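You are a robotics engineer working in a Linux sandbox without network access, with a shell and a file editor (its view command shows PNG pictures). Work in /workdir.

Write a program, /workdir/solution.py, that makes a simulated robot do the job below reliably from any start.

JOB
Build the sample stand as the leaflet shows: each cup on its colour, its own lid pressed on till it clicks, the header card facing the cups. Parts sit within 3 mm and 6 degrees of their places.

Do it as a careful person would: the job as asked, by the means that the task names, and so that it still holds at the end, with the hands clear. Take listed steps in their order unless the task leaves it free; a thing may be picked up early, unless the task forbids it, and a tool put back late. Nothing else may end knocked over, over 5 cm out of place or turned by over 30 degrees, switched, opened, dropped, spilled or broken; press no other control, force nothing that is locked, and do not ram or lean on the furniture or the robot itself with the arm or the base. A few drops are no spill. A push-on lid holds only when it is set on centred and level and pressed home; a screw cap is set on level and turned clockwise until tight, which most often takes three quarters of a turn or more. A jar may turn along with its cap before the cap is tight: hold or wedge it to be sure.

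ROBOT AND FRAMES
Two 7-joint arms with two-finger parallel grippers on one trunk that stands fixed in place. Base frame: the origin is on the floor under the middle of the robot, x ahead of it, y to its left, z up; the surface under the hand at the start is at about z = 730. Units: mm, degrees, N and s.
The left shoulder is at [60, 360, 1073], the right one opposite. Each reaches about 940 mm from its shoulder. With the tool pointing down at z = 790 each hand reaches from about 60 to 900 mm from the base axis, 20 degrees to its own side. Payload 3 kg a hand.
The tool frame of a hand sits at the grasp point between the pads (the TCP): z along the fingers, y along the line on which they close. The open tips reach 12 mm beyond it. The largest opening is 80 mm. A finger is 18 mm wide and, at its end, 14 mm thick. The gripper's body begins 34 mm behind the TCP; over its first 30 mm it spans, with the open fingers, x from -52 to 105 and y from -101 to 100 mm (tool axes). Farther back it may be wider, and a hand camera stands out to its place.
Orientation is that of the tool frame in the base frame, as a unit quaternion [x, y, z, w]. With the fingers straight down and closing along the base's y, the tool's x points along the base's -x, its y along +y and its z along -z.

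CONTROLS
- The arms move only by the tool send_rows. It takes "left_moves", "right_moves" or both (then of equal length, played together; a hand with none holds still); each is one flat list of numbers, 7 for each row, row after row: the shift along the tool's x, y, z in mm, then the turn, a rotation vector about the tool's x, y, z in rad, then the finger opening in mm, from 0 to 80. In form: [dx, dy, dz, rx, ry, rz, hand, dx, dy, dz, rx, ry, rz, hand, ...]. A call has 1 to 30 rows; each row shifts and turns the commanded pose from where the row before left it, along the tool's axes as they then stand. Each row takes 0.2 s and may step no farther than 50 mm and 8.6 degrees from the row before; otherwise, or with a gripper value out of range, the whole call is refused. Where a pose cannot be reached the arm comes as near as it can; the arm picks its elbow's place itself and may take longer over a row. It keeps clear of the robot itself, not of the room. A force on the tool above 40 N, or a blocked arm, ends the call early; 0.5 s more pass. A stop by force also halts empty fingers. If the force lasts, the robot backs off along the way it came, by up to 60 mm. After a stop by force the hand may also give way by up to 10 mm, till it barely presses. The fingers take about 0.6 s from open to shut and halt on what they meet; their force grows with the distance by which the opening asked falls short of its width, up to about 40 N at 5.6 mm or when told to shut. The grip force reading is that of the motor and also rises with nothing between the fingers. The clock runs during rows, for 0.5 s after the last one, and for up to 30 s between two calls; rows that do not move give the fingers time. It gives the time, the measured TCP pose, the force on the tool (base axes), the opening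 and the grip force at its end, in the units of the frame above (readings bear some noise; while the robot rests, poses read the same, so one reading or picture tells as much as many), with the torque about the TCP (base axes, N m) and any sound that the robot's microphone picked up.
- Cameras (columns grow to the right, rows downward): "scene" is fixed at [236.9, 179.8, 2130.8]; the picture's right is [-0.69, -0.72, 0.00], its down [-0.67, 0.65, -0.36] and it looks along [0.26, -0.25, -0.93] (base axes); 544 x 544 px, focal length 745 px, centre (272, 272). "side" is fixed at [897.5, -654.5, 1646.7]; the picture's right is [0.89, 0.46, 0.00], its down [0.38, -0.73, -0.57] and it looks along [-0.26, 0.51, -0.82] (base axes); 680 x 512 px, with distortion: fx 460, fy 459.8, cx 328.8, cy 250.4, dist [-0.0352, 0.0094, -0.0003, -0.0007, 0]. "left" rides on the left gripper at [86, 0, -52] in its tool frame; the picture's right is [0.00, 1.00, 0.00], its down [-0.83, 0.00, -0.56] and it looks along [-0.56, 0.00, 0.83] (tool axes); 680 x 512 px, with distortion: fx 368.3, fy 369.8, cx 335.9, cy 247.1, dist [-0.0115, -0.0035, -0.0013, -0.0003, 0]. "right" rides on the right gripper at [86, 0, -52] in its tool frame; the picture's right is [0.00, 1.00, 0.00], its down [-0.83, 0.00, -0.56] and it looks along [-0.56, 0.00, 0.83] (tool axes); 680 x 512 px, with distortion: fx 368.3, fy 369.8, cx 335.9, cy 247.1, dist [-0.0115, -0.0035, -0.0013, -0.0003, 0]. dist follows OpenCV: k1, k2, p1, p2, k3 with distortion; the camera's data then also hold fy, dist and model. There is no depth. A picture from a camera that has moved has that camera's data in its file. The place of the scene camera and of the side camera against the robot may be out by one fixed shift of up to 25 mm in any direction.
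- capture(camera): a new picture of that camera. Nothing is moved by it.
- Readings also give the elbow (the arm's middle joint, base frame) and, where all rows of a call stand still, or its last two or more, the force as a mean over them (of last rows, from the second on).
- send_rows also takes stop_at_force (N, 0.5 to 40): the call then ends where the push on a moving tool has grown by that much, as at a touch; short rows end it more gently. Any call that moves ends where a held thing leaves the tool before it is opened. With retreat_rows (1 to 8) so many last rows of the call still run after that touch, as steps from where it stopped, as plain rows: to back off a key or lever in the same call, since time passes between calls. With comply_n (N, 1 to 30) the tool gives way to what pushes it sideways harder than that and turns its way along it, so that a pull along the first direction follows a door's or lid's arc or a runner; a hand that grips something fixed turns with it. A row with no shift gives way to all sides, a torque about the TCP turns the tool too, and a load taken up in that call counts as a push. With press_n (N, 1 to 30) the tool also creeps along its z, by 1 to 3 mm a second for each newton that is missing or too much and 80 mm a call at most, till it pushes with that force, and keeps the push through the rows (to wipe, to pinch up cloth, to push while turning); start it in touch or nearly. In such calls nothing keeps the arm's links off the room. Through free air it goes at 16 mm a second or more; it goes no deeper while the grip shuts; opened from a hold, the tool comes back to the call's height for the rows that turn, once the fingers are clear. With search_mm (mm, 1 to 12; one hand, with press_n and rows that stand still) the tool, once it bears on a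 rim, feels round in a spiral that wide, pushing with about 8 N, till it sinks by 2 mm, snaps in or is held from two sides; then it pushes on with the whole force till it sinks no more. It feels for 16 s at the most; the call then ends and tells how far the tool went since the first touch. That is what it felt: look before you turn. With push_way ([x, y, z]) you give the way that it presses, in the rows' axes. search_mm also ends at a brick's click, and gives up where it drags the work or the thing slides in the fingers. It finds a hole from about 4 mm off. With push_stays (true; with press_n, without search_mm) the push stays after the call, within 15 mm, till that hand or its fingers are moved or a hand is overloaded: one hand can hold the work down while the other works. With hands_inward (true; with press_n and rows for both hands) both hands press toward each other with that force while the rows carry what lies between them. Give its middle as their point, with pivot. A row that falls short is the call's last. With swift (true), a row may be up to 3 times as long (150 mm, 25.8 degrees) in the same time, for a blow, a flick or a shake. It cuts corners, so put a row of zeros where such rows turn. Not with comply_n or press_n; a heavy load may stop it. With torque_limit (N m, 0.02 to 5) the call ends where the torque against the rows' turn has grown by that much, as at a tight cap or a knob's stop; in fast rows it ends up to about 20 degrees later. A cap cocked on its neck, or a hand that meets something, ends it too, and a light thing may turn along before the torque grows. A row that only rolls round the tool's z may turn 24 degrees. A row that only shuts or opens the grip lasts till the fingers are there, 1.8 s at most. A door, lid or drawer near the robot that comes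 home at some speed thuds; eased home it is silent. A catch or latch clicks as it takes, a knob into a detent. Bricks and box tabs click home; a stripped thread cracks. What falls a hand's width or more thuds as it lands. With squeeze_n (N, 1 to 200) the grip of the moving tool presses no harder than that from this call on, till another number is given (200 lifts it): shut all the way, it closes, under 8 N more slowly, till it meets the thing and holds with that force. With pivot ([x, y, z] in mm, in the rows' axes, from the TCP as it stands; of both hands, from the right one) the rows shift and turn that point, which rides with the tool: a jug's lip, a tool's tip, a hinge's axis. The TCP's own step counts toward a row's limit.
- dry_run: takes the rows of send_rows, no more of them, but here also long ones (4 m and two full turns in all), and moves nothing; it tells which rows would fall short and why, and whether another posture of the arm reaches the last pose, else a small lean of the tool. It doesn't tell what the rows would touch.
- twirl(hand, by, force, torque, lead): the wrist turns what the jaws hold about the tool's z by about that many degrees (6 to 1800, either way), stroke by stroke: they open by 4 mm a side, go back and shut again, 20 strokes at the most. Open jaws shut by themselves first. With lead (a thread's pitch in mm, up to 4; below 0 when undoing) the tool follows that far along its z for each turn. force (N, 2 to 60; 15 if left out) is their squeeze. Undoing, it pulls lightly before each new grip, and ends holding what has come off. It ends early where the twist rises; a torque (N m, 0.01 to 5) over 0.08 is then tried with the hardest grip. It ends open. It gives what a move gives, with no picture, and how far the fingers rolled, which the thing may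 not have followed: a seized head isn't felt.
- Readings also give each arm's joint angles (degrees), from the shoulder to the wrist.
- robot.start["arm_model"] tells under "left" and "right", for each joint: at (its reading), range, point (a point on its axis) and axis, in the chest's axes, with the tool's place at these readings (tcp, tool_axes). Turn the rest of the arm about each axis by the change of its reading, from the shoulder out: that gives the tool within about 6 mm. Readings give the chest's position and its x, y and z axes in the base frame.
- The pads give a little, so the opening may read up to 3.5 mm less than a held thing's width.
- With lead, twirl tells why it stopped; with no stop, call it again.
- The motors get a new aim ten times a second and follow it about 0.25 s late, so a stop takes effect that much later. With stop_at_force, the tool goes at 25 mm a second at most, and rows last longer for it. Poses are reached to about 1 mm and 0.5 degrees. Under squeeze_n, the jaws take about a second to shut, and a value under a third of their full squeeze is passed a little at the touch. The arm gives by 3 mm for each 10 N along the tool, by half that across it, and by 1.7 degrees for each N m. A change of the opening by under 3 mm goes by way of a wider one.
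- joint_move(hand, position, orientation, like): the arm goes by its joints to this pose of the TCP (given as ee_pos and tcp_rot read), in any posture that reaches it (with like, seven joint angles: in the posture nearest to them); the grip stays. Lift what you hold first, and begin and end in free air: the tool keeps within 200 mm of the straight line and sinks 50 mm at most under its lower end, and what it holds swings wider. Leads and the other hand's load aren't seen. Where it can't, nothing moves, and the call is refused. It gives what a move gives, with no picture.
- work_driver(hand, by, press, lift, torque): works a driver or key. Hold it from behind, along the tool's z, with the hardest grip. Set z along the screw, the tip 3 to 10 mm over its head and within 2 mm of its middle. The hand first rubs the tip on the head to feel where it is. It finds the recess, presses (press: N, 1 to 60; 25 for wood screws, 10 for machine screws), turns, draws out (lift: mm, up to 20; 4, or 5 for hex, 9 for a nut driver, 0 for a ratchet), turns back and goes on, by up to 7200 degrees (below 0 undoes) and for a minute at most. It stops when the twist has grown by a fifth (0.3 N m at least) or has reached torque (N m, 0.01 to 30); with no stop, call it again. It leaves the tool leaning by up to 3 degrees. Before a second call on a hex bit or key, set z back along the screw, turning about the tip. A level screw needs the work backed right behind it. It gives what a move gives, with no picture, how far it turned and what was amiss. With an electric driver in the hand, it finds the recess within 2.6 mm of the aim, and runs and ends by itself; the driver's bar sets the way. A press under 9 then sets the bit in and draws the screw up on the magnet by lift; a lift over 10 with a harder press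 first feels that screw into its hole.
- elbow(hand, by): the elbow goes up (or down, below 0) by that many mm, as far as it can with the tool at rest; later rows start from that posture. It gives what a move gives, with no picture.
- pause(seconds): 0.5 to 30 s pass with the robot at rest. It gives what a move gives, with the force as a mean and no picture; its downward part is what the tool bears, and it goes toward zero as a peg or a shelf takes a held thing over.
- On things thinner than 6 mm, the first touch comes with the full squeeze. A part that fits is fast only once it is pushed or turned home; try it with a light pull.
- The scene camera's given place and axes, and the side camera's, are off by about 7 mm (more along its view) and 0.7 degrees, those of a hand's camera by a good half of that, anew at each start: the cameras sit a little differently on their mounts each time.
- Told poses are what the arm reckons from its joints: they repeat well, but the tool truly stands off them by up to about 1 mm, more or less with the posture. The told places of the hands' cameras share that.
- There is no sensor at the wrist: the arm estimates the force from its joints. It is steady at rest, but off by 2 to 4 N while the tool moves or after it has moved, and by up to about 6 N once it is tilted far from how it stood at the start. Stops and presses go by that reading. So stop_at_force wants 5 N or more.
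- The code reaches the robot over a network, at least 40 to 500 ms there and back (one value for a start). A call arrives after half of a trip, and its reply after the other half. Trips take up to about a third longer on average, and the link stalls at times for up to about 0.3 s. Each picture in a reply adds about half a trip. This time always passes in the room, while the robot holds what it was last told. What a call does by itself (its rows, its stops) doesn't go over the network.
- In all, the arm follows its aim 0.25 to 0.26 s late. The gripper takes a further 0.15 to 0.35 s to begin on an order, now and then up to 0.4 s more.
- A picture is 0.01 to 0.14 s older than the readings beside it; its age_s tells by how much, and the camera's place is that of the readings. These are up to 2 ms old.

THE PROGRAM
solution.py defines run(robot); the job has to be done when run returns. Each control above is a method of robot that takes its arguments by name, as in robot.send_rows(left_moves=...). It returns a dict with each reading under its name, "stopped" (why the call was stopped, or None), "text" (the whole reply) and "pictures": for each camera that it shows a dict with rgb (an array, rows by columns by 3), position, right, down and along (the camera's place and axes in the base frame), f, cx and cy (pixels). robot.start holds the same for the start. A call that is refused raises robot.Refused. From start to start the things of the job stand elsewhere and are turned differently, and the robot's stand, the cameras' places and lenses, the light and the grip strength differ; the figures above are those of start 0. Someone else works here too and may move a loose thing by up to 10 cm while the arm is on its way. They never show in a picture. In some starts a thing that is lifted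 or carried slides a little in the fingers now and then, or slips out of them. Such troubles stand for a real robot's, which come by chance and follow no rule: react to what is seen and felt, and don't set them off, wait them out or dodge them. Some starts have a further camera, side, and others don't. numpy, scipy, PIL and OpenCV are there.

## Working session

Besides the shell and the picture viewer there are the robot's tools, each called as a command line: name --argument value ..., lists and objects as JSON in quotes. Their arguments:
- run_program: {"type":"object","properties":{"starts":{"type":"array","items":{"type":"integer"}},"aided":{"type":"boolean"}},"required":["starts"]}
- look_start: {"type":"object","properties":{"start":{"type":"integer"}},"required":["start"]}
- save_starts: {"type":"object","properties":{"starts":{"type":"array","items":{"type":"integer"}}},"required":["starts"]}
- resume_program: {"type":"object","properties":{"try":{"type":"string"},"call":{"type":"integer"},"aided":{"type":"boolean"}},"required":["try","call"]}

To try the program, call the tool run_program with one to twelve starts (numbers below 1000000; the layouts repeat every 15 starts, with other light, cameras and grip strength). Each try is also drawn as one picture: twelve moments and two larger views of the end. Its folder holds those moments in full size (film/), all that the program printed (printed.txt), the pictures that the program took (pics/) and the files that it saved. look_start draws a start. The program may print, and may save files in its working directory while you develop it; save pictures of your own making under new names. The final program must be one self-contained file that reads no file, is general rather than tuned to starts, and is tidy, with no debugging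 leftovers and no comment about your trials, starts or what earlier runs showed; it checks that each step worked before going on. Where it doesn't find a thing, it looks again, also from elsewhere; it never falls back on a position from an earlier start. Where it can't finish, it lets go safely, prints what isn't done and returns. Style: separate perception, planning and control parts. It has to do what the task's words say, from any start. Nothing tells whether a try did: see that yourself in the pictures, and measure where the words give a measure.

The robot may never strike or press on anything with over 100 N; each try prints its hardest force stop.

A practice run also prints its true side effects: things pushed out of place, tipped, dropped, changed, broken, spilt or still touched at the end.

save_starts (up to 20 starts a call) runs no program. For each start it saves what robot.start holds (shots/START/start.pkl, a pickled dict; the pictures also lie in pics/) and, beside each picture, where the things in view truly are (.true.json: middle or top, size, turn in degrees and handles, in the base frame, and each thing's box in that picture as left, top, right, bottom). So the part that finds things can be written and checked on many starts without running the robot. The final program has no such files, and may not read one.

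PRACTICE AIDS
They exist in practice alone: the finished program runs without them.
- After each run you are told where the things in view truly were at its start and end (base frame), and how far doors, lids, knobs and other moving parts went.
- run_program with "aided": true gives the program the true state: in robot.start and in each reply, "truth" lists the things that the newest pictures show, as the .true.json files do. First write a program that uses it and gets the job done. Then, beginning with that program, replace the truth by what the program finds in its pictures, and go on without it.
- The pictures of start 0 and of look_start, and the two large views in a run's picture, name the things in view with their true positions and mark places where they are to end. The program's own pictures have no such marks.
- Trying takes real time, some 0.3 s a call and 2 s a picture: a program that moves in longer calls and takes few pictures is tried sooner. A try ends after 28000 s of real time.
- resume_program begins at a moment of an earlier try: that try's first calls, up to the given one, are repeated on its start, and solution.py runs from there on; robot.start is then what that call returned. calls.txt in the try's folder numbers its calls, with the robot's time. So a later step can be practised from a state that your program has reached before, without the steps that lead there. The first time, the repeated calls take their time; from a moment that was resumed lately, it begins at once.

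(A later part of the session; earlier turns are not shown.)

```bash
cd /workdir && cat src/d_detect.py
```

```text
# ======================================================================================
# Perception: finding the parts
# ======================================================================================

WORK_AREA = np.array([[270, -640], [1000, 640]])
ON_TABLE = (4, 4, FIXED, FIXED, FIXED, 5)
STANDING = (3, 3, 0.4, FIXED, FIXED, 3)
IN_HAND = (3, 0.3, 3, 0.5, 3, 0.5)


def learn_table_tint(camera, pictures, level):
    """The mat is the commonest colour in the middle of the table."""
    spots = lattice(range(370, 830, 12), range(-400, 400, 12), [level])
    hues = []
    for picture in pictures:
        pixels, inside = picture.project(spots)
        hues.append(sample(picture.hues, pixels[inside]))
    hues = np.vstack(hues)
    tint = np.median(hues, axis=0)
    for width in (0.12, 0.06, 0.04):
        tint = np.median(hues[np.abs(hues - tint)[:, :2].max(1) < width], axis=0)
    camera.table_tint = tint


def paint_match(picture, shape, poses, blind, occlusion=False):
    """For each pose and each of the shape's patches: the shares of its spots that are seen with the
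    right and with a wrong colour."""
    poses = np.asarray(poses)
    right, wrong = [], []
    for tint, spots, wanted in shape.patches:
        if occlusion:
            spots = spots[shape.faces(spots, apply(inverse(poses[0]), picture.eye))]
        pixels, seen = picture.project(spots @ poses[:, :3, :3].transpose(0, 2, 1) + poses[:, None, :3, 3])
        seen &= ~lookup(blind, pixels)
        agrees = (lookup(picture.tints, pixels) & BIT[tint] > 0) == wanted
        right.append((seen & agrees).sum(1) / max(len(spots), 3))
        wrong.append((seen & ~agrees).sum(1) / max(len(spots), 3))
    return np.transpose(right), np.transpose(wrong)


def paint_score(picture, shape, poses, blind, occlusion=False):
    right, wrong = paint_match(picture, shape, poses, blind, occlusion)
    return (right - wrong).mean(1)


def blobs(picture, tint, blind, level):
    """The middles and areas, on a level plane, of the picture's patches of one tint."""
    mask = ((picture.tints & BIT[tint] > 0) & ~blind).astype(np.uint8)
    mask = cv2.morphologyEx(mask, cv2.MORPH_OPEN, np.ones((3, 3), np.uint8))
    mask = cv2.morphologyEx(mask, cv2.MORPH_CLOSE, np.ones((3, 3), np.uint8))
    for contour in cv2.findContours(mask, cv2.RETR_LIST, cv2.CHAIN_APPROX_SIMPLE)[0]:
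        if cv2.contourArea(contour) > 70:
            moments = cv2.moments(cv2.convexHull(picture.on_level(contour, level)[:, :2].astype(np.float32)))
            middle = np.array([moments['m10'], moments['m01']]) / max(moments['m00'], 1.0)
            if np.all((middle > WORK_AREA[0]) & (middle < WORK_AREA[1])):
                yield middle, moments['m00']


def guesses(thing, views, level, count):
    """The poses on the table at which patches of colour suggest the thing, the likeliest first."""
    shape, found = thing.shape, []
    turns = np.array([turn('z', yaw) for yaw in np.arange(0, max(shape.period, 1), min(15, 350 / thing.radius))])
    for picture, blind in views:
        patches = {}
        for tint, point, area in shape.marks:
            if (tint, point[2]) not in patches:
                patches[tint, point[2]] = list(blobs(picture, tint, blind, level + point[2]))
            for middle, size in patches[tint, point[2]]:
                if 0.35 < size / area < 2.6:
                    poses = shift(*middle, level) @ turns @ shift(*-point[:2])
                    scores = paint_score(picture, shape, poses, blind)
                    found.append((scores.max(), poses[scores.argmax()]))
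    rated = []
    for _, pose in sorted(found, key=lambda guess: -guess[0])[:40]:
        rated.append((sum(max(0.0, paint_score(p, shape, [pose], blind)[0]) ** 2 for p, blind in views), pose))
    kept = []
    for _, pose in sorted(rated, key=lambda guess: -guess[0]):
        if all(gap(pose, other)[0] > 18 or (shape.period == 360 and gap(pose, other)[1] > 90) for other in kept):
            kept.append(pose)
    return kept[:count]


def centre_on_paint(thing, pose, views):
    """Moves a pose over the table to where the thing's colours agree best with the pictures."""
    views = [(p, blind) for p, blind in views if paint_match(p, thing.shape, [pose], blind)[0].mean() > 0.2]
    for step in (4.0, 1.5):
        yaws = np.arange(-2, 3) * min(3 * step, 60 * step / thing.radius) if thing.shape.period else [0]
        moves = sorted(lattice(step * np.arange(-2, 3), step * np.arange(-2, 3), yaws), key=np.linalg.norm)
        poses = [pose @ flat(x, y, 0, yaw) for x, y, yaw in moves]
        scores = np.zeros(len(poses))
        for picture, blind in views:
            scores += np.maximum(paint_score(picture, thing.shape, poses, blind, True), 0) ** 2
        pose = poses[scores.argmax()]
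    return pose


def support(thing, pose, picture, blind, others):
    """From 0 to 1: how well a picture bears out this pose, by colours and by edges."""
    right, wrong = (shares[0] for shares in paint_match(picture, thing.shape, [pose], blind, True))
    seen = right + wrong
    outline = Outline(picture, thing.shape, pose, others)
    if seen.mean() < 0.3 or len(outline) < 20:
        return 0.0
    colours = right[seen > 0.2] / seen[seen > 0.2]
    edges = outline.match(pose, 2.5).hit.mean()
    return seen.mean() * np.clip(((colours.mean() + colours.min()) / 2 - 0.6) / 0.35, 0, 1) * np.clip((edges - 0.35) / 0.5, 0, 1)


def known(things, itself=None):
    return [(t.shape, t.pose) for t in things if t is not itself and t.pose is not None]


def views_of(pictures, others):
    """Each picture with the pixels that the fingers or other things take up."""
    return [(picture, picture.silhouette([(picture.fingers, picture.hand), *others])) for picture in pictures]


def examine(thing, pose, views, others):
    """Fits a rough pose on the table to the nearest views. Returns their support and the pose."""
    views = [(p, blind) for p, blind in views if paint_score(p, thing.shape, [pose], blind, True)[0] > 0.15]
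    views = sorted(views, key=lambda view: np.linalg.norm(view[0].eye - pose[:3, 3]))[:4]
    pictures = [picture for picture, _ in views]
    pose = snap(thing.shape, [pose], pictures, grid(4.8, 0.8), others)
    pose = refine(thing.shape, pose, pictures, ON_TABLE, others, (3.5, 3, 2.5, 2)).pose
    return sum(support(thing, pose, p, blind, others) for p, blind in views), pose


def find(thing, pictures, things, level):
    """The pose on the table that the pictures support best, and that support."""
    others = known(things, thing)
    views = views_of(pictures, others)
    found = [examine(thing, centre_on_paint(thing, pose, views), views, others)
             for pose in guesses(thing, views, level + thing.shape.stand, 4)]
    return max(found, key=lambda entry: entry[0], default=(0.0, None))


def confirm(thing, pose, pictures, others, spread, frame=None, reach=2.4):
    """Fits a pose that is known to a few mm to close pictures."""
    fits = [refine(thing.shape, start, pictures, spread, others, frame=frame)
            for start in (pose, snap(thing.shape, [pose], pictures, grid(reach, 0.4), others))]
    return max(fits, key=lambda fit: fit.agreement)


def fit_in_hand(thing, held, picture, others):
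    """The pose in the tool frame of a thing between the fingers, where it may have slid or swung."""
    hand = picture.hand
    fit = refine(thing.shape, hand @ held, [picture], IN_HAND, others, (8, 6, 4, 3, 2, 2), hand)
    if not fit.good(0.75):
        swings = [hand @ turn('y', angle) @ held for angle in sorted(np.arange(-15, 16, 2.5), key=abs)]
        pose = snap(thing.shape, swings, [picture], grid(12, 0.6, hand[:3, [0, 2]].T), others)
        fit = max(fit, refine(thing.shape, pose, [picture], IN_HAND, others, (6, 4, 3, 2, 2), hand),
                  key=lambda fit: fit.agreement)
    return Fit(inverse(hand) @ fit.pose, fit.agreement, fit.points)


class Surroundings:
    """All that stands about besides the parts (leaflet, wall, the neighbours' things), as a height map.
    Space is free where a picture shows the bare table or a part behind it."""

    CELL = 8.0

    def __init__(self, pictures, things, level):
        self.origin = np.array([200.0, -760.0, level])
        count = np.array([112, 190, 42])
        floor = self.origin + self.CELL * lattice(range(count[0]), range(count[1]), [0])
        filled = np.ones((count[2], len(floor)), bool)
        for picture in pictures:
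            sight = self._free_sight(picture, things)
            for layer, cells in enumerate(filled):
                open_cells = np.flatnonzero(cells)
                points = floor[open_cells] + [0, 0, layer * self.CELL]
                pixels, inside = picture.project(points)
                cells[open_cells[inside & (np.linalg.norm(points - picture.eye, axis=1) < lookup(sight, pixels))]] = False
        self.heights = self.CELL * np.cumprod(filled, axis=0).sum(0).reshape(count[:2])
        self._limit_heights()
        solid = self.CELL * np.arange(count[2]) < self.heights[..., None]
        self.room = self.CELL * (ndimage.distance_transform_edt(~solid) - 0.5)

    @staticmethod
    def _free_sight(picture, things):
        """For each pixel, how far its ray is known to meet none of the surroundings."""
        sight = np.where(picture.tints & (BIT['mat'] | BIT['side table']) > 0, 750, 0).astype(np.float32)
        for thing in things:
            if thing.pose is not None:
                behind = 40 if thing.kind == 'card' else thing.radius + 20
                sight[picture.silhouette([(thing.shape, thing.pose)])] = np.linalg.norm(thing.middle - picture.eye) + behind
        sight = cv2.erode(cv2.dilate(sight, np.ones((3, 3))), np.ones((7, 7)))
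        _, labels, stats, _ = cv2.connectedComponentsWithStats((sight > 0).astype(np.uint8))
        sight[(stats[labels, cv2.CC_STAT_AREA] < 0.04 * sight.size) | picture.silhouette([(picture.fingers, picture.hand)])] = 0
        return sight

    def _limit_heights(self):
        """The pictures only bound the heights. Wide things are leaflets that lean back to the wall; the rest is low."""
        free = ndimage.binary_opening(self.heights == 0, np.ones((2, 2)))
        rows = np.arange(len(free))[:, None]
        front = np.maximum.accumulate(np.where(free, rows, -1), axis=0)
        heights = np.where((front >= 0) & ndimage.binary_opening(self.heights > 0, np.ones((2, 2))), self.heights, 0.0)
        wide = ndimage.binary_opening(ndimage.maximum_filter1d(heights > 0, 6, axis=0), np.ones((1, 32))) & (heights > 0)
        ramp = 1.8 * self.CELL * np.cumsum(np.maximum.accumulate(wide, axis=0), axis=0) - 10
        self.heights = np.where(ramp > 0, ramp, np.minimum(heights, 72))
        self.heights[np.flatnonzero(free.sum(1) > 20).max():] = np.inf

    def distance(self, points):
        cells = (points - self.origin) / self.CELL
        return ndimage.map_coordinates(self.room, cells.T, order=1, mode='nearest')
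```

```bash
cd /workdir && cat src/e_plan.py src/f_control.py
```

```text
# ======================================================================================
# Planning: grips, reach, clearance and routes
# ======================================================================================

SIDES = {'left': 1, 'right': -1}
DOWN = turn('y', 180)
ARM_LENGTH, WRIST_BEHIND, WRIST_OFFSET = 719.0, 207.0, 88.0
ROLL_MIDDLE, ROLL_RANGE = -45.0, 164.0
FINGER_TIP, FINGER_HALF = 12.0, 9.0


def shoulder(side):
    return np.array([60.0, 360.0 * SIDES[side], 1073.0])


def wrist(side, tool):
    """Where the wrist joint is, and the way from the tool's axis to it."""
    axis = tool[:3, 2]
    behind = tool[:3, 3] - WRIST_BEHIND * axis
    way = shoulder(side) - behind
    way -= (way @ axis) * axis
    way /= np.linalg.norm(way)
    return behind + WRIST_OFFSET * way, way


def reach_margin(side, tool):
    return ARM_LENGTH - np.linalg.norm(wrist(side, tool)[0] - shoulder(side))


def roll(side, tool):
    """The last joint's turn from the middle of its range, counted about the vertical."""
    x, y, _ = wrist(side, tool)[1] @ tool[:3, :3]
    return wrap(np.degrees(np.arctan2(y, x)) - SIDES[side] * ROLL_MIDDLE)


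def heading(side, tool):
    """The tool's yaw, unwrapped the way the wrist has to turn."""
    x, y, _ = tool[:3, 3] - shoulder(side)
    return np.degrees(np.arctan2(y, x)) + roll(side, tool) + SIDES[side] * ROLL_MIDDLE


def swing(side, start, goal):
    """Poses along the straight line to the goal that turn the wrist the way in which it is free."""
    yaw = heading(side, goal) - heading(side, start)
    rest = untwist(inverse(turn('z', yaw) @ start) @ goal)[3:]
    count = int(max(abs(yaw) / 50, gap(start, goal)[0] / 150)) + 1
    poses = []
    for share in np.arange(1, count + 1) / count:
        pose = turn('z', share * yaw) @ start @ twist([0, 0, 0, *(share * rest)])
        pose[:3, 3] = start[:3, 3] + share * (goal - start)[:3, 3]
        poses.append(pose)
    return poses


def route(side, start, goal, height):
    """Up to a height, across, and down to the goal."""
    up, over = (shift(z=max(0.0, height - pose[2, 3])) @ pose for pose in (start, goal))
    return [up, *swing(side, up, over), goal]


def surface(xs, ys, zs, step):
    """Points on the surface of a box."""
    points = lattice(*(np.linspace(lo, hi, int(np.ceil(abs(hi - lo) / step)) + 1) for lo, hi in (xs, ys, zs)))
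    return points[((points == points.min(0)) | (points == points.max(0))).any(1)]


HAND_POINTS = np.vstack([surface(span(24), span(101), (-46, -34), 12), surface(span(31), span(101), (-100, -56), 15),
                         surface((-52, -25), span(17), (-80, -40), 14), surface((68, 105), span(14), (-75, -35), 14),
                         surface(span(50), span(101), (-145, -115), 30), lattice((42, 55), [0], (-58, -72)),
                         *(ring(52, z, 16) for z in range(-250, -99, 25))])
BALL = np.vstack([ring(np.cos(a), np.sin(a), 12) for a in np.radians([-75, -45, -15, 15])])


def finger_points(opening):
    tip = surface(span(FINGER_HALF), (0, 14), (-5, FINGER_TIP), 4.7)
    shank = np.vstack([surface(span(10), (y - 10, y), (z, z), 5) for y, z in ((17, -10), (20, -15), (23.5, -20), (27, -26))])
    finger = np.r_[tip, shank] + [0, opening / 2, 0]
    return np.r_[finger, finger * [1, -1, 1]]


@dataclass
class Grip:
    """The tool's pose in a part's frame. A rough grip serves only to bring the part nearer."""
    tool: np.ndarray
    width: float
    cost: float = 0.0
    rough: bool = False


def from_above(x, y, floor, yaw, lean=0.0):
    """A tool pose over a point with the fingertips down to a floor, leaning about the closing axis."""
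    sin, cos = np.sin(np.radians(lean)), np.cos(np.radians(lean))
    height = floor + FINGER_TIP * cos + FINGER_HALF * abs(sin)
    return flat(x, y, height, yaw) @ DOWN @ turn('y', lean) @ shift(np.tan(np.radians(lean)) * -min(height - floor, 8))


def grips(thing):
    """The ways to hold a part, leaving out those that its symmetries give."""
    if thing.kind == 'upright':
        return [Grip(flat(0, 0, height, yaw) @ DOWN @ turn('y', lean), width, cost + abs(lean) / 6)
                for yaw, height, width, cost in ((90, 39, 17.6, 0), (0, 44, 21.7, 1.5)) for lean in (0, 10, -10, 20, -20)]
    if thing.kind == 'shelf':
        return [Grip(from_above(x, 0, 0.7, yaw + half), width, cost)
                for x, yaw, width, cost in ((-4, 0, 57.8, 0), (21.7, 90, 25.5, 6)) for half in (0, 180)]
    if thing.kind == 'peg':
        found = [Grip(from_above(0, -21.5, 0.7, yaw), PEG_SIDE, cost) for yaw, cost in ((-90, 0), (90, 2))]
        for lean in (0, 10, -10, 20, -20, 30, -30, 40, -40):
            found += [Grip(from_above(0, y, 0.7, yaw, lean), width, abs(lean) / 8 + cost, True)
                      for y, yaw, width, cost in ((0, 90, PEG_SIDE, 0), (18, 90, PEG_SIDE, 1), (-18, 90, PEG_SIDE, 1),
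                                                  (0, 0, 2 * PEG_HALF, 3))]
        return found
    if thing.kind == 'cup':
        height = max(SHELF_TOP - BASE_TOP + FINGER_TIP + 2.5, CUP_HEIGHT[thing.colour] - 4)
        return [Grip(flat(0, 0, height + abs(lean) / 8) @ DOWN @ turn('y', lean), 2 * CUP_RADIUS[thing.colour],
                     abs(lean) / 5, abs(lean) > 10) for lean in (0, 8, -8, 18, -18)]
    if thing.kind == 'lid':
        return [Grip(from_above(0, 0, 0.7, 0, lean), 2 * LID_RADIUS[thing.colour], abs(lean) / 5, lean != 0)
                for lean in (0, 8, -8, 15, -15, 24, -24)]
    return [Grip(flat(x, 0, CARD_HEIGHT - 10, yaw) @ DOWN @ turn('y', lean), 5.0, abs(x) / 30 + abs(lean) / 8)
            for x in (0, 35, -35, 65, -65) for yaw in (0, 180) for lean in (0, 15, -15, 30, -30)]


def symmetries(thing):
    return [turn('z', yaw) for yaw in range(0, 360, thing.shape.period or 15)]


@dataclass
class Plan:
    side: str
    thing: Thing
    grip: Grip
    pick: np.ndarray
    opening: float
    target: np.ndarray
    cost: float

    @property
    def place(self):
        return self.target @ self.grip.tool


class Planner:
    """Chooses arm, grip and wrist turn so that a part can be taken and set down without touching anything."""

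    def __init__(self, things, surroundings, level):
        self.things, self.surroundings, self.level = things, surroundings, level

    def room(self, points, ignore=()):
        """How far the points are from the parts and the surroundings."""
        least = self.surroundings.distance(points).min()
        for thing in self.things:
            if thing.pose is not None and thing not in ignore:
                near = points[np.linalg.norm(points - thing.middle, axis=1) < thing.radius + 25]
                if len(near):
                    least = min(least, thing.shape.distance(apply(inverse(thing.pose), near)).min())
        return min(least, 25.0)

    def clearance(self, side, tool, opening, thing, ignore=()):
        """The least room round the hand while it comes straight down to a pose at which it holds the thing."""
        rise = lattice([0], [0], (0, 14, 28, 45, 70))[:, None]
        joint = wrist(side, tool)[0]
        forearm = (shoulder(side) + [0, 0, 150] - joint) / 730
        body = np.vstack([apply(tool, HAND_POINTS), *(joint + 62 * BALL + length * forearm for length in (0, 60, 120))])
        fingers = apply(tool, finger_points(opening))
        return min(self.room((fingers + rise).reshape(-1, 3), [thing, *ignore]),
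                   self.room((body + rise[::2]).reshape(-1, 3), [thing, *ignore]) - 4, body[:, 2].min() - self.level - 4)

    def cost(self, side, tool, opening, thing, ignore=()):
        """How awkward a pose is; infinite where it can't be taken."""
        margin, spare = reach_margin(side, tool), ROLL_RANGE - abs(roll(side, tool))
        if margin < 1.5 or spare < 8:
            return np.inf
        room = self.clearance(side, tool, opening, thing, ignore)
        if room < 1.0:
            return np.inf
        return (max(0, 35 - margin) ** 2 / 300 + max(0, 40 - spare) ** 2 / 250 + max(0, 16 - room) ** 2 / 30
                + max(0, -SIDES[side] * tool[1, 3]) / 200)

    def picks(self, thing, side, grip):
        """(cost, tool pose, opening) for each way to take the part with this grip. Fingers that come
        askew turn a peg or an upright straight as they shut."""
        skews = (0, 12, -12, 24, -24, 36, -36) if thing.kind in ('peg', 'upright') and grip.width < 20 else (0,)
        found = []
        for symmetry in symmetries(thing):
            tool, ways = thing.pose @ symmetry @ grip.tool, []
            for skew, (play, extra) in itertools.product(skews, ((14, 0), (6, 2))):
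                if abs(skew) / 6 + extra < min((way[0] for way in ways), default=np.inf):
                    angle, centre = np.radians(abs(skew)), shift(*tool[:3, 3])
                    opening = min(80, grip.width / np.cos(angle) + 2 * FINGER_HALF * np.tan(angle) + play)
                    askew = centre @ turn('z', skew) @ inverse(centre) @ tool
                    ways.append((abs(skew) / 6 + extra + self.cost(side, askew, opening, thing), askew, opening))
            found.append(min(ways, key=lambda way: way[0]))
        return [way for way in found if np.isfinite(way[0])]

    def plans(self, thing, targets, ignore=(), rough=False, sides=SIDES):
        """The plans that bring a part to one of the (pose, cost) targets, the cheapest first."""
        found = []
        for grip in sorted(grips(thing), key=lambda grip: grip.cost):
            if (grip.rough and not rough) or grip.cost > min((plan.cost for plan in found), default=np.inf) + 1:
                continue
            for side in sides:
                picks = self.picks(thing, side, grip)
                places = [(extra + self.cost(side, pose @ grip.tool, grip.width + 8, thing, ignore), pose)
                          for pose, extra in targets if picks]
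                pairs = [Plan(side, thing, grip, pick, opening, pose, grip.cost + first + second
                              + abs(heading(side, pick) - heading(side, pose @ grip.tool)) / 300)
                         for first, pick, opening in picks for second, pose in places if np.isfinite(second)]
                found += sorted(pairs, key=lambda plan: plan.cost)[:3]
        return sorted(found, key=lambda plan: plan.cost)

    def free_spots(self, thing):
        """Places on the table with room round the part that both arms reach, the roomiest first."""
        spots = lattice(range(380, 740, 24), range(-288, 289, 24), [self.level + 8])
        room = self.surroundings.distance(spots)
        for other in self.things:
            if other is not thing and other.pose is not None:
                height = other.middle[2] - self.level
                room = np.minimum(room, other.shape.distance(apply(inverse(other.pose), spots + [0, 0, height - 8])) - height / 2)
        margins = np.array([min(reach_margin(side, shift(*spot) @ DOWN) for side in SIDES) for spot in spots])
        merit = np.minimum(room, thing.radius + 55) + np.minimum(margins, 40)
        order = [i for i in np.argsort(-merit) if room[i] > thing.radius + 8 and margins[i] > 5]
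        kept = []
        for spot in spots[order]:
            if all(np.linalg.norm(spot - other) > 60 for other in kept):
                kept.append(spot)
        return [shift(x, y, self.level) for x, y, _ in kept]

    def relays(self, thing, targets, ignore=()):
        """Plans that set the part down where a second plan can take it to its target."""
        here = thing.pose
        for spot in self.free_spots(thing)[:6]:
            stops = []
            for yaw in range(0, thing.shape.period or 1, 45):
                thing.pose = spot @ turn('z', yaw)
                onward = self.plans(thing, targets, ignore)
                if onward:
                    stops += [(thing.pose @ symmetry, onward[0].cost) for symmetry in symmetries(thing)]
            thing.pose = here
            found = self.plans(thing, stops, rough=True) if stops else []
            if found:
                return found
        return []


# ======================================================================================
# Control: one arm's moves, grip and camera
# ======================================================================================

class Trouble(Exception):
    """A step went wrong in a way that another try may mend."""


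class Link:
    """The robot and its newest readings."""

    def __init__(self, robot):
        self.robot, self.readings = robot, robot.start

    def call(self, control, **arguments):
        reply = getattr(self.robot, control)(**arguments)
        if 'left_ee_pos' in reply:
            self.readings = reply
        return reply


def rows_through(start, poses, step, angle=8.0):
    """Row steps (mm and rad, along the tool's axes) that lead in straight lines through the poses."""
    rows = []
    for goal in poses:
        change = untwist(inverse(start) @ goal)
        count = int(max(np.linalg.norm(change[:3]) / step, np.linalg.norm(change[3:]) / angle)) + 1
        for index in range(count):
            turned = twist([0, 0, 0, *(change[3:] * index / count)])
            rows.append([*(change[:3] / count @ turned[:3, :3]), *np.radians(change[3:] / count)])
        start = goal
    return rows


class Arm:
    def __init__(self, link, side):
        self.link, self.side = link, side
        self.camera = Camera()
        self.opening = 80.0
        self.exact = None

    def read(self, name):
        return self.link.readings[f'{self.side}_{name}']

    @property
    def pose(self):
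        """The tool's pose; a picture taken since the last move tells its turn more finely than the readings."""
        if self.exact is not None:
            return self.exact
        pose = shift(*self.read('ee_pos'))
        pose[:3, :3] = Rotation.from_quat(self.read('tcp_rot')).as_matrix()
        return pose

    @property
    def width(self):
        return self.read('width')

    @property
    def force(self):
        return np.array(self.read('ft_force'))

    def moves(self, rows):
        return {f'{self.side}_moves': [float(value) for row in rows for value in (*row, self.opening)]}

    def send(self, rows, **options):
        """Plays the rows. Returns the last reply."""
        self.exact = None
        for first in range(0, len(rows), 30):
            reply = self.link.call('send_rows', **self.moves(rows[first:first + 30]), **options)
            if reply['stopped']:
                break
        return reply

    def still(self, count=1, **options):
        return self.send([[0.0] * 6] * count, **options)

    def reaches(self, poses):
        rows = rows_through(self.pose, poses, 400, 70)
        return 'every row is in reach' in self.link.call('dry_run', **self.moves(rows[:30]))['text']

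    def move(self, *poses, step=45.0):
        """Moves through free air."""
        stopped = self.send(rows_through(self.pose, poses, step))['stopped']
        if stopped:
            raise Trouble(f'the {self.side} arm was stopped: {stopped}')

    def feel(self, pose, force=6.0, step=4.0):
        """Moves slowly to a pose or till it touches. Returns how far short it stopped."""
        way = pose[:3, 3] - self.pose[:3, 3]
        self.send(rows_through(self.pose, [pose], step, 2.0), stop_at_force=force)
        return (pose - self.pose)[:3, 3] @ way / max(np.linalg.norm(way), 1e-6)

    def settle(self, goal, back, point=(0, 0, 0), tolerance=0.25, tries=5):
        """Brings a point that rides with the tool (in its axes) to its place at the goal. The joints stick a
        little, so the goal is approached from the same side each time. Returns the error across that way."""
        way = np.array(back) / np.linalg.norm(back)
        for attempt in range(tries + 1):
            error = apply(goal, point) - apply(self.pose, point)
            across = np.linalg.norm(error - (error @ way) * way)
            if attempt == tries or (across < tolerance and abs(error @ way) < 1.0 and gap(goal, self.pose)[1] < 0.5):
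                return across
            self.move(shift(*back) @ goal, goal, step=20.0)

    def shut(self, force):
        self.opening = 0.0
        self.still(2, squeeze_n=force)
        return self.width

    def open(self, opening):
        self.opening = float(min(opening, 80))
        self.still(2)

    def look(self):
        data = self.link.call('capture', camera=self.side)['pictures'][self.side]
        picture = Picture(data, self.camera, self.pose, self.width) if self.exact is None else \
            Picture(data, self.camera, self.exact, self.width)
        self.exact = picture.tool
        return picture
```

```bash
cd /workdir && cat src/g_job.py dev/log.py dev/x1.py dev/build.sh
```

```text
# ======================================================================================
# The job
# ======================================================================================

TABLE, TRAVEL_HEIGHT = 730.0, 215.0
PARKING = (400, 520, 1020, 0)
SURVEY = ((400, 400, 1000, 0), (400, 110, 1000, 0), (650, 110, 1000, 0), (650, 400, 1000, 0),
          (810, 430, 1040, -90), (560, 300, 960, -90), (660, 170, 980, -165))
SQUEEZE = {'upright': 30, 'shelf': 200, 'peg': 20, 'cup': 8, 'lid': 20, 'card': 30}
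UP = np.array([0.0, 0.0, 1.0])


def mirrored(side, x, y, z, yaw):
    """A pose of the left hand, pointing down, or its mirror image for the right one."""
    return flat(x, SIDES[side] * y, z, SIDES[side] * yaw) @ DOWN


def raised(pose, height):
    return shift(z=height) @ pose


@dataclass
class Hold:
    """A part between an arm's fingers, with its pose in the tool frame."""
    arm: Arm
    thing: Thing
    held: np.ndarray
    width: float

    @property
    def pose(self):
        return self.arm.pose @ self.held

    def tool_for(self, pose):
        return pose @ inverse(self.held)


class Workbench:
    """What is where, and the looking and moving that all steps share."""

    def __init__(self, robot):
        link = Link(robot)
        self.arms = {side: Arm(link, side) for side in SIDES}
        self.base, self.shelf = Thing('base', base_shape()), Thing('shelf', shelf_shape())
        self.card, self.holder = Thing('card', card_shape()), Thing('holder', holder_shape())
        self.uprights = [Thing('upright', upright_shape()) for _ in range(2)]
        self.pegs = [Thing('peg', peg_shape()) for _ in range(2)]
        self.cups = [Thing('cup', cup_shape(colour), colour) for colour in COLOURS]
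        self.lids = [Thing('lid', lid_shape(colour), colour) for colour in COLOURS]
        self.parts = [self.base, self.shelf, self.card, *self.cups, *self.uprights, *self.lids, *self.pegs]
        self.things = [*self.parts, self.holder]
        self.level, self.planner = TABLE, None

    def others(self, picture, thing, pose):
        return blockers(picture, thing.shape, pose, self.things, thing)

    def travel(self, arm, goal, step=45.0):
        for other in self.arms.values():
            if other is not arm:
                self.park(other)
        arm.move(*route(arm.side, arm.pose, goal, self.level + TRAVEL_HEIGHT), step=step)

    def park(self, arm):
        goal = mirrored(arm.side, *PARKING)
        if gap(arm.pose, goal)[0] > 30:
            arm.move(*route(arm.side, arm.pose, goal, self.level + TRAVEL_HEIGHT))

    def tour(self, arm):
        pictures = []
        for view in SURVEY:
            self.travel(arm, mirrored(arm.side, *view))
            pictures.append(arm.look())
        return pictures

    def survey(self):
        """Looks over the table with both hands, calibrates their cameras and finds the parts."""
        pictures = []
        for arm in self.arms.values():
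            own = self.tour(arm)
            calibrate_on_fingers(arm.camera, own[:3])
            learn_table_tint(arm.camera, own, self.level)
            pictures += own
        for thing in self.parts:
            backing, pose = find(thing, pictures, self.things, self.level)
            thing.pose = pose if backing > 0.3 else None
            if thing is self.base:
                self.level += adjust(pictures, [thing], (10, 8, 6, 4, 3, 2))
            if thing is self.card:
                self.holder.pose = raised(thing.pose, -CARD_SEAT)
        self.level += adjust(pictures, [thing for thing in self.things if thing.pose is not None])
        self.planner = Planner(self.things, Surroundings(pictures, self.things, self.level), self.level)

    def see_again(self, thing, picture):
        """Updates the pose of a part that stands on the table. False if it isn't there any more."""
        fit = confirm(thing, thing.pose, [picture], self.others(picture, thing, thing.pose), STANDING)
        if fit.good():
            thing.pose = fit.pose
        return fit.good()

    def see_base(self, hold, picture):
        others = [(hold.thing.shape, picture.hand @ hold.held), *known([t for t in self.things if t.seat is not None])]
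        fit = confirm(self.base, self.base.pose, [picture], others, (1, 1, 0.4, 0.03, 0.03, 0.2))
        if not fit.good(0.4):
            raise Trouble('the base is not where it was')
        self.base.pose = fit.pose
        for thing in self.things:
            if thing.seat is not None:
                thing.pose = fit.pose @ thing.seat

    def see_hold(self, hold, picture):
        fit = fit_in_hand(hold.thing, hold.held, picture, ())
        if not fit.good(0.4):
            raise Trouble(f'the {hold.thing} is not in the fingers')
        hold.held = fit.pose

    def pick(self, plan):
        arm, thing, expected = self.arms[plan.side], plan.thing, plan.thing.pose
        arm.opening = plan.opening
        self.travel(arm, raised(plan.pick, 65))
        if not self.see_again(thing, arm.look()):
            raise Trouble(f'the {thing} is not where it was')
        tool = thing.pose @ inverse(expected) @ plan.pick
        clear = apply(thing.pose, thing.shape.corners())[:, 2].max() - tool[2, 3] + FINGER_TIP + 8
        arm.move(raised(tool, clear + 12), raised(tool, clear), step=20)
        arm.settle(raised(tool, clear), 8 * UP, tolerance=0.8, tries=1)
        if arm.feel(tool, 7) > 2.5:
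            raise Trouble(f'the fingers met something on the way to the {thing}')
        width = arm.shut(SQUEEZE[thing.kind])
        if not plan.grip.width - 5 < width < plan.grip.width + 2:
            raise Trouble(f'the fingers missed the {thing}')
        thing.pose = thing.seat = None
        arm.move(raised(arm.pose, 25), step=8)
        return Hold(arm, thing, inverse(plan.grip.tool), width)

    def let_go(self, hold, play=8):
        arm = hold.arm
        hold.thing.pose = hold.pose
        arm.open(hold.width + play)
        arm.move(raised(arm.pose, 20), step=8)
        arm.move(raised(arm.pose, 40), step=20)

    def fetch(self, thing, seats, ignore=()):
        """Takes the part so that it can go to one of the (seat, cost) pairs. Returns the hold and that seat."""
        for _ in range(3):
            targets = [(self.base.pose @ seat @ symmetry, cost) for seat, cost in seats for symmetry in symmetries(thing)]
            plans = self.planner.plans(thing, targets, ignore)
            if plans:
                return self.pick(plans[0]), inverse(self.base.pose) @ plans[0].target
            plans = self.planner.relays(thing, targets, ignore)
            if not plans:
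                break
            self.set_down(self.pick(plans[0]), plans[0].target)
        raise Trouble(f'no hand can take the {thing} to its place')

    def set_down(self, hold, pose):
        self.travel(hold.arm, raised(hold.tool_for(pose), 30), 30)
        self.see_hold(hold, hold.arm.look())
        hold.arm.feel(raised(hold.tool_for(pose), -1), 5)
        self.let_go(hold)
        hold.thing.pose = flat(*hold.thing.pose[:2, 3], self.level, yaw_of(hold.thing.pose))

    def hover(self, hold, seat, offset):
        """Carries the part to an offset from its seat, and measures both part and base there."""
        self.travel(hold.arm, shift(*offset) @ hold.tool_for(self.base.pose @ seat), 30)
        picture = hold.arm.look()
        self.see_hold(hold, picture)
        self.see_base(hold, picture)
        return picture

    def see_seated(self, thing, seat, arm, spread=(2, 2, 3, 2, 2, 2)):
        picture = arm.look()
        pose = self.base.pose @ seat
        fit = confirm(thing, pose, [picture], self.others(picture, thing, pose), spread)
        thing.pose, thing.seat = fit.pose, inverse(self.base.pose) @ fit.pose
        return fit, untwist(inverse(pose) @ fit.pose)


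# ---- development only ----
import pickle as _pk, time as _time
np.set_printoptions(precision=2, suppress=True, linewidth=200)
_T0 = _time.time(); _N = [0]; _C = [0]
def note(*a): print(f'[c{_C[0]} p{_N[0]} {_time.time()-_T0:.0f}s]', *a, flush=True)
def _wrap(cls, name, after):
    old = getattr(cls, name) if isinstance(cls, type) else cls[name]
    def new(*a, **k):
        r = old(*a, **k); after(r, *a, **k); return r
    setattr(cls, name, new) if isinstance(cls, type) else cls.__setitem__(name, new)
def _call(r, self, control, **k):
    _C[0] += 1
    extra = [l for l in r['text'].split('\n') if l and not l.startswith(('left_', 'right_', 'time_s', 'chest'))]
    if control != 'capture' and extra and extra != ['every row is in reach']: note(' ', control, {a: b for a, b in k.items() if 'moves' not in a}, ' | '.join(extra)[:260])
_wrap(Link, 'call', _call)
def _look(p, self):
    _N[0] += 1
    _pk.dump(dict(rgb=cv2.imencode('.png', p.rgb)[1], told=p.told, tool=p.tool, opening=p.opening, side=self.side, corr=self.camera.correction, tint=self.camera.table_tint, focal=p.focal, centre=p.centre, dist=p.distortion), open(f'p{_N[0]}.pkl', 'wb'))
_wrap(Arm, 'look', _look)
def _dump(tag, thing, start, fit):
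    _pk.dump(dict(kind=thing.kind, colour=thing.colour, start=start, pose=fit.pose), open(f'f{_N[0]}_{tag}_{thing.kind}.pkl', 'wb'))
    note(' ', tag, thing, f'agree {fit.agreement:.2f}/{fit.points}', 'moved', untwist(inverse(start) @ fit.pose) if tag == 'see' else untwist(fit.pose @ inverse(start)))
_wrap(globals(), 'confirm', lambda r, thing, pose, *a, **k: _dump('see', thing, pose, r))
_wrap(globals(), 'fit_in_hand', lambda r, thing, held, *a, **k: _dump('hand', thing, held, r))
_wrap(Arm, 'settle', lambda r, self, goal, *a, **k: note('  settle', round(r, 2), untwist(inverse(goal) @ self.pose)))
_wrap(Arm, 'feel', lambda r, self, goal, *a, **k: note('  feel short', round(r, 2), untwist(inverse(goal) @ self.pose), 'F', self.force))
_wrap(Arm, 'shut', lambda r, self, f: note('  shut', r, self.read('finger_force')))
_oldpick = Workbench.pick
def _pick(self, plan, *a, **k):
    note('PICK', plan.thing, plan.side, 'cost', round(plan.cost, 1), 'at', plan.pick[:3, 3].round(), 'lean', round(180 - tilt_of(plan.pick)), 'roll', round(roll(plan.side, plan.pick)), round(roll(plan.side, plan.place)), 'w', plan.grip.width, round(plan.opening), 'to', plan.target[:2, 3].round())
    return _oldpick(self, plan, *a, **k)
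Workbench.pick = _pick
def save_state(b, name):
    _pk.dump(dict(level=b.level, poses=[(t.pose, t.seat) for t in b.things], heights=b.planner.surroundings.heights, cams={s: (a.camera.correction, a.camera.table_tint, a.camera.told_mount, a.opening) for s, a in b.arms.items()}), open(f'state_{name}.pkl', 'wb'))
    note('STATE', name)
def load_state(b, blob):
    S = _pk.loads(blob); b.level = S['level']
    for t, (p, s) in zip(b.things, S['poses']): t.pose, t.seat = p, s
    for s, a in b.arms.items():
        a.camera.correction, a.camera.table_tint, m, a.opening = S['cams'][s]; a.camera.mounts = [untwist(m)] * 7
    U = Surroundings.__new__(Surroundings); U.origin = np.array([200.0, -760.0, b.level]); U.heights = S['heights']
    U.room = 8 * (ndimage.distance_transform_edt(~(8 * np.arange(42) < U.heights[..., None])) - 0.5)
    b.planner = Planner(b.things, U, b.level)


def run(robot):
    b = Workbench(robot); b.survey(); save_state(b, 'survey')
    free = [flat(x, ROW_Y, MORTISE_FLOOR) for x in span(MORTISE_X)]
    for th in b.uprights:
        hold, seat = b.fetch(th, [(s, 0) for s in free]); arm = hold.arm
        free = [s for s in free if gap(s, seat)[0] > 50]
        b.hover(hold, seat, UP * (BASE_TOP - MORTISE_FLOOR + 14))
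        entry = hold.tool_for(raised(b.base.pose @ seat, BASE_TOP - MORTISE_FLOOR + 2.5))
        arm.move(entry, step=10)
        for k in range(5):
            arm.settle(entry, 8 * UP, hold.held[:3, 3], 0.15, 1)
        short = arm.feel(raised(entry, -24), 6)
        note('bottom at', (inverse(b.base.pose) @ hold.pose)[:3, 3])
        if short > 18:
            arm.still(2, press_n=10, search_mm=3)
        else:
            arm.still(3, press_n=8)
        note('bottom at', (inverse(b.base.pose) @ hold.pose)[:3, 3], arm.force)
        b.let_go(hold)
        b.see_seated(th, seat, arm); note('seat', untwist(th.seat))
    save_state(b, 'uprights')
#!/bin/bash
# build.sh [extra dev file]: concatenates the modules
cd /workdir; cat src/[a-y]_*.py > dev/core.py
if [ -n "$1" ]; then cat dev/core.py "$@" > solution.py; else cp dev/core.py solution.py; fi
python3 -m py_compile solution.py
```

```bash
cd /workdir && cat dev/data.py dev/mos.py dev/tr.py dev/t6.py && ls runs && python3 dev/tr.py | head -80
```

```text
from core import *
import pickle,glob,os
from tr import truth
from mos import load,bright,mosaic
np.set_printoptions(precision=2,suppress=True,linewidth=200)
STARTS=[0,1,2,3,4,6,7,10,11,14]
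def survey(s):
    cams={h:Camera() for h in('left','right')}; pics=[]
    for h in('right','left'):
        for i in range(7):
            d=load(f'006_start{s}',f'{h}{i}'); L=d['last']
            tool=shift(*L[h+'_ee_pos']); tool[:3,:3]=Rotation.from_quat(L[h+'_tcp_rot']).as_matrix()
            p=Picture(d['pic'],cams[h],tool,L[h+'_width']); p.name=f'{h}{i}'; pics.append(p)
    return cams,pics
def true_things(s):
    out=[]
    for t in truth(s%15):
        w=t['name'].split(); kind={'base':'base','shelf':'shelf','upright':'upright','peg':'peg','card':'card','cup':'cup','lid':'lid'}[w[-1]]
        out.append((kind,w[0] if kind in('cup','lid') else None,flat(*t['centre'][:2],730+(6.1 if kind=='card' else 0),t['yaw'])))
    return out
def overlay(p,items,scale=2):
    im=cv2.resize(bright(p.rgb),None,fx=scale,fy=scale,interpolation=cv2.INTER_CUBIC)
    for shape,pose,*oth in items:
        o=Outline(p,shape,pose,oth[0] if oth else ())
        if len(o)<1: continue
        m=o.match(pose,2)
        for u,h in zip(o.place(pose)[1],m.hit): cv2.circle(im,tuple(((u+.5)*scale*4-2).astype(int)),4,(0,255,255) if h else (255,0,0),-1,cv2.LINE_AA,2)
    return im
def kit():
    return [Thing('base',base_shape()),Thing('shelf',shelf_shape()),Thing('card',card_shape())]+[Thing('cup',cup_shape(c),c) for c in COLOURS]+[Thing('upright',upright_shape()) for _ in 'ab']+[Thing('lid',lid_shape(c),c) for c in COLOURS]+[Thing('peg',peg_shape()) for _ in 'ab']
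def solved(s):
    cams,pics=survey(s); S=pickle.load(open(f'/workdir/dev/S{s}.pkl','rb')); things=kit()
    for h,c in cams.items(): c.correction=S['cams'][h]; learn_table_tint(c,[p for p in pics if p.camera is c],730)
    for t,p in zip(things,S['poses']): t.pose=p
    return cams,pics,things,S['level']
def crop(p,shape,pose,others=(),size=60,scale=3,spots=True):
    im=overlay(p,[(shape,pose,others)],scale)
    if spots:
      for tint,sp,w in shape.patches:
        sp=sp[~shape.hides(sp,apply(inverse(pose),p.eye),-.4)]; u,_=p.project(apply(pose,sp)); ok=(lookup(p.tints,u)&BIT[tint]>0)==w
        for q,o in zip(u,ok): cv2.drawMarker(im,tuple(((q+.5)*scale).astype(int)),(0,255,0) if o else (255,0,255),cv2.MARKER_CROSS,6)
    c=(p.project(apply(pose,shape.corners().mean(0)))[0]*scale).astype(int); n=size*scale
    im=cv2.copyMakeBorder(im,n,n,n,n,0); c=np.clip(c,0,np.array(im.shape[1::-1])-2*n); return im[c[1]:c[1]+2*n,c[0]:c[0]+2*n].copy()
import sys,pickle,cv2,numpy as np
def load(run,n): return pickle.load(open(f'/workdir/runs/{run}/{n}.pkl','rb'))
def bright(im):
    im=im.astype(float); g=200/np.percentile(im,97); return np.clip(255*(im*max(g,1)/255)**0.8,0,255).astype(np.uint8)
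def mosaic(ims,cols,out):
    while len(ims)%cols: ims.append(np.zeros_like(ims[0]))
    cv2.imwrite(out,np.vstack([np.hstack(ims[i:i+cols]) for i in range(0,len(ims),cols)])[...,::-1])
if __name__=='__main__':
    run=sys.argv[1]; out=sys.argv[2]
    mosaic([bright(load(run,n)['pic']['rgb']) for n in sys.argv[3:]],2,out)
import json,glob,pickle,numpy as np
def truth(s):
    out={}
    seen=[]
    for f in sorted(glob.glob(f'/workdir/shots/{s}/pics/*.true.json')):
        for t in json.load(open(f))['things']:
            t=dict(t); t.pop('box',None)
            if t not in seen: seen.append(t)
    return seen
if __name__=='__main__':
  for s in range(15):
    st=pickle.load(open(f'/workdir/shots/{s}/start.pkl','rb'))
    print('==',s,st['left_ee_pos'],st['right_ee_pos'],list(st['pictures']), st['pictures']['scene']['position'], st['chest position'])
    for t in sorted(truth(s),key=lambda t:t['name'][::-1]):
        print('  ',t['name'].ljust(20),[int(v) for v in t['centre']],[int(v) for v in t['size']],t['yaw'],t['tilt'], {k:v for k,v in t.items() if k not in('name','centre','size','yaw','tilt','foot_top_z')} or '')
from data import *
import time,sys
def seats(th,k):
    if th.kind=='upright': return flat(MORTISE_X*(1 if k%2 else -1),ROW_Y,MORTISE_FLOOR)
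    if th.kind=='shelf': return flat(0,ROW_Y,MORTISE_FLOOR+SHOULDER)
    if th.kind=='peg': return flat(MORTISE_X*(1 if k%2 else -1),ROW_Y,MORTISE_FLOOR+CROSS_HOLE_Z-4.4)
    if th.kind=='cup': return flat(DOT_X[th.colour],ROW_Y,BASE_TOP)
    if th.kind=='lid': return flat(DOT_X[th.colour],ROW_Y,BASE_TOP+CUP_HEIGHT[th.colour]-4)
    return flat(0,SLOT_Y,SLOT_FLOOR)
for s in eval(sys.argv[1]):
    cams,pics,things,level=solved(s); S=Surroundings(pics,things,level); P=Planner(things,S,level); base=things[0]; print('\n==',s,end=' ')
    for k in [8,9,1,15,16,3,4,5,6,7,10,11,12,13,14,2]:
        th=things[k]; t=time.time(); seat=base.pose@seats(th,k); T=[(seat@y,0) for y in symmetries(th)]
        ign=[things[1],things[8],things[9]] if th.kind=='peg' else [things[1]] if th.kind=='cup' else [things[k-7]] if th.kind=='lid' else []
        pl=P.plans(th,T,ign); tag=''
        if not pl: pl=P.relays(th,T,ign); tag='RELAY'
        if pl: p=pl[0]; print(th.colour[:3]+th.kind[:3],tag,p.side[0],f'c{p.cost:.1f}',f'lean{180-tilt_of(p.pick):.0f}' if tilt_of(p.pick)<179 else '',f'{time.time()-t:.0f}s' if time.time()-t>2 else '',end='| ')
        else: print(th,'NONE',f'{time.time()-t:.0f}s',end='| ')
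        th.pose=seat
002_start8
003_start8
004_start8
005_start8
006_start0
006_start1
006_start10
006_start11
006_start14
006_start2
006_start3
006_start4
006_start6
006_start7
007_start3
007_start6
007_start8
== 0 [483.1, 48.7, 1026.7] [509.9, -464.2, 1008.2] ['scene', 'right', 'left', 'side'] [ 236.9  179.8 2130.8] [-0.0, -0.1, 1073.0]
   red cup lid          [483, -136, 737] [54, 54, 14] -143.0 0 
   blue cup lid         [720, -505, 737] [57, 57, 14] -113.0 0 
   green cup lid        [637, -462, 737] [49, 49, 14] -15.0 0 
   yellow cup lid       [433, -273, 737] [45, 45, 14] 142.0 0 
   header card          [932, -378, 793] [160, 5, 115] -103.0 0 
   sample stand base    [596, -132, 741] [396, 94, 22] -89.0 0 
   holed shelf          [711, -126, 734] [390, 58, 9] -90.0 0 
   dark cross peg       [715, -371, 734] [9, 56, 9] 46.0 0 
   dark cross peg       [820, -378, 734] [9, 56, 9] 66.0 0 
   red sample cup       [411, 181, 755] [50, 50, 50] 42.0 0 
   blue sample cup      [506, 122, 758] [53, 53, 56] 125.0 0 
   black sample cup     [651, 117, 762] [56, 56, 64] -179.0 0 
   green sample cup     [393, -62, 753] [46, 46, 47] 42.0 0 
   yellow sample cup    [669, 212, 751] [41, 41, 42] 154.0 0 
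   wooden upright       [776, 225, 758] [18, 48, 55] -89.0 0 
   wooden upright       [775, -176, 758] [18, 48, 55] 3.0 0 
== 1 [492.6, 284.8, 1080.1] [579.0, -162.9, 1047.2] ['scene', 'right', 'left', 'side'] [ 349.3 -237.2 1844.4] [0.1, -0.1, 1072.9]
   red cup lid          [481, -199, 737] [54, 54, 14] -158.0 0 
   blue cup lid         [502, -338, 737] [57, 57, 14] 143.0 0 
   green cup lid        [885, -328, 737] [49, 49, 14] 149.0 0 
   yellow cup lid       [457, 40, 737] [45, 45, 14] 128.0 0 
   header card          [777, -165, 793] [160, 5, 115] -65.0 0 
   sample stand base    [589, 65, 741] [396, 94, 22] -90.0 0 
   holed shelf          [686, 112, 734] [390, 58, 9] -91.0 0 
   dark cross peg       [509, 130, 734] [9, 56, 9] -22.0 0 
   dark cross peg       [699, -128, 734] [9, 56, 9] -42.0 0 
   red sample cup       [853, 389, 755] [50, 50, 50] -37.0 0 
   blue sample cup      [633, 499, 758] [53, 53, 56] -6.0 0 
   black sample cup     [354, 184, 762] [56, 56, 64] -29.0 0 
   green sample cup     [469, 312, 753] [46, 46, 47] -171.0 0 
   yellow sample cup    [609, 385, 751] [41, 41, 42] 52.0 0 
   wooden upright       [752, 366, 758] [18, 48, 55] 84.0 0 
   wooden upright       [761, 246, 758] [18, 48, 55] -129.0 0 
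== 2 [563.0, 187.9, 1060.1] [507.7, -248.6, 979.0] ['scene', 'right', 'left', 'side'] [ 391.6  260.  1819.6] [-0.1, -0.0, 1072.8]
   red cup lid          [671, -193, 737] [54, 54, 14] 73.0 0 
   blue cup lid         [363, -53, 737] [57, 57, 14] 76.0 0 
   green cup lid        [602, -290, 737] [49, 49, 14] -21.0 0 
   yellow cup lid       [757, -310, 737] [45, 45, 14] -84.0 0 
   header card          [816, -211, 793] [160, 5, 115] -101.0 0 
   sample stand base    [589, 65, 741] [396, 94, 22] -90.0 0 
   holed shelf          [697, 74, 734] [390, 58, 9] -93.0 0 
   dark cross peg       [419, 80, 734] [9, 56, 9] -69.0 0 
   dark cross peg       [516, -223, 734] [9, 56, 9] -82.0 0 
   red sample cup       [477, 428, 755] [50, 50, 50] -26.0 0 
   blue sample cup      [659, 347, 758] [53, 53, 56] -58.0 0 
   black sample cup     [853, 412, 762] [56, 56, 64] 28.0 0 
   green sample cup     [679, 475, 753] [46, 46, 47] -168.0 0 
   yellow sample cup    [370, 185, 751] [41, 41, 42] -3.0 0 
   wooden upright       [469, 208, 758] [18, 48, 55] 114.0 0 
   wooden upright       [756, 309, 758] [18, 48, 55] 41.0 0 
== 3 [480.9, 63.0, 1012.7] [554.1, -357.5, 1015.3] ['scene', 'right', 'left', 'side'] [ 719.8 -130.5 1809.8] [-0.1, 0.0, 1072.9]
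   red cup lid          [512, -460, 737] [54, 54, 14] 46.0 0 
   blue cup lid         [767, -334, 737] [57, 57, 14] -66.0 0 
   green cup lid        [665, -462, 737] [49, 49, 14] 79.0 0 
   yellow cup lid       [454, -283, 737] [45, 45, 14] 89.0 0 
   header card          [879, -357, 793] [160, 5, 115] -120.0 0 
   sample stand base    [452, -13, 741] [396, 94, 22] 38.0 0 
   holed shelf          [712, -85, 734] [390, 58, 9] -90.0 0 
   dark cross peg       [650, -223, 734] [9, 56, 9] -164.0 0 
   dark cross peg       [695, -331, 734] [9, 56, 9] 6.0 0 
   red sample cup       [788, 79, 755] [50, 50, 50] -168.0 0 
   blue sample cup      [661, 270, 758] [53, 53, 56] 51.0 0 
   black sample cup     [480, 229, 762] [56, 56, 64] 129.0 0 
   green sample cup     [695, 166, 753] [46, 46, 47] -137.0 0 
   yellow sample cup    [866, 247, 751] [41, 41, 42] 37.0 0 
   wooden upright       [572, 215, 758] [18, 48, 55] 72.0 0 
   wooden upright       [778, 227, 758] [18, 48, 55] -130.0 0 
== 4 [639.7, 196.5, 1042.4] [538.8, -314.3, 1022.8] ['scene', 'right', 'left', 'side'] [ 893.5 -258.7 1717.8] [-0.2, -0.1, 1072.9]
   red cup lid          [618, -302, 737] [54, 54, 14] 36.0 0 
   blue cup lid         [790, -86, 737] [57, 57, 14] -1.0 0 
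   green cup lid        [585, -410, 737] [49, 49, 14] -19.0 0 
   yellow cup lid       [519, -290, 737] [45, 45, 14] -89.0 0 
   header card          [834, -326, 793] [160, 5, 115] -99.0 0 
   sample stand base    [554, -31, 741] [396, 94, 22] -77.0 0 
   holed shelf          [694, -24, 734] [390, 58, 9] -89.0 0 
   dark cross peg       [924, -240, 734] [9, 56, 9] -70.0 0 
   dark cross peg       [915, -295, 734] [9, 56, 9] 114.0 0 
   red sample cup       [773, 330, 755] [50, 50, 50] -23.0 0 
   blue sample cup      [657, 254, 758] [53, 53, 56] -7.0 0 Traceback (most recent call last):
  File "/workdir/dev/tr.py", line 15, in <module>
    print('  ',t['name'].ljust(20),[int(v) for v in t['centre']],[int(v) for v in t['size']],t['yaw'],t['tilt'], {k:v for k,v in t.items() if k not in('name','centre','size','yaw','tilt','foot_top_z')} or '')
    ~~~~~^^^^^^^^^^^^^^^^^^^^^^^^^^^^^^^^^^^^^^^^^^^^^^^^^^^^^^^^^^^^^^^^^^^^^^^^^^^^^^^^^^^^^^^^^^^^^^^^^^^^^^^^^^^^^^^^^^^^^^^^^^^^^^^^^^^^^^^^^^^^^^^^^^^^^^^^^^^^^^^^^^^^^^^^^^^^^^^^^^^^^^^^^^^^^^^^^^^^^^^
BrokenPipeError: [Errno 32] Broken pipe
```

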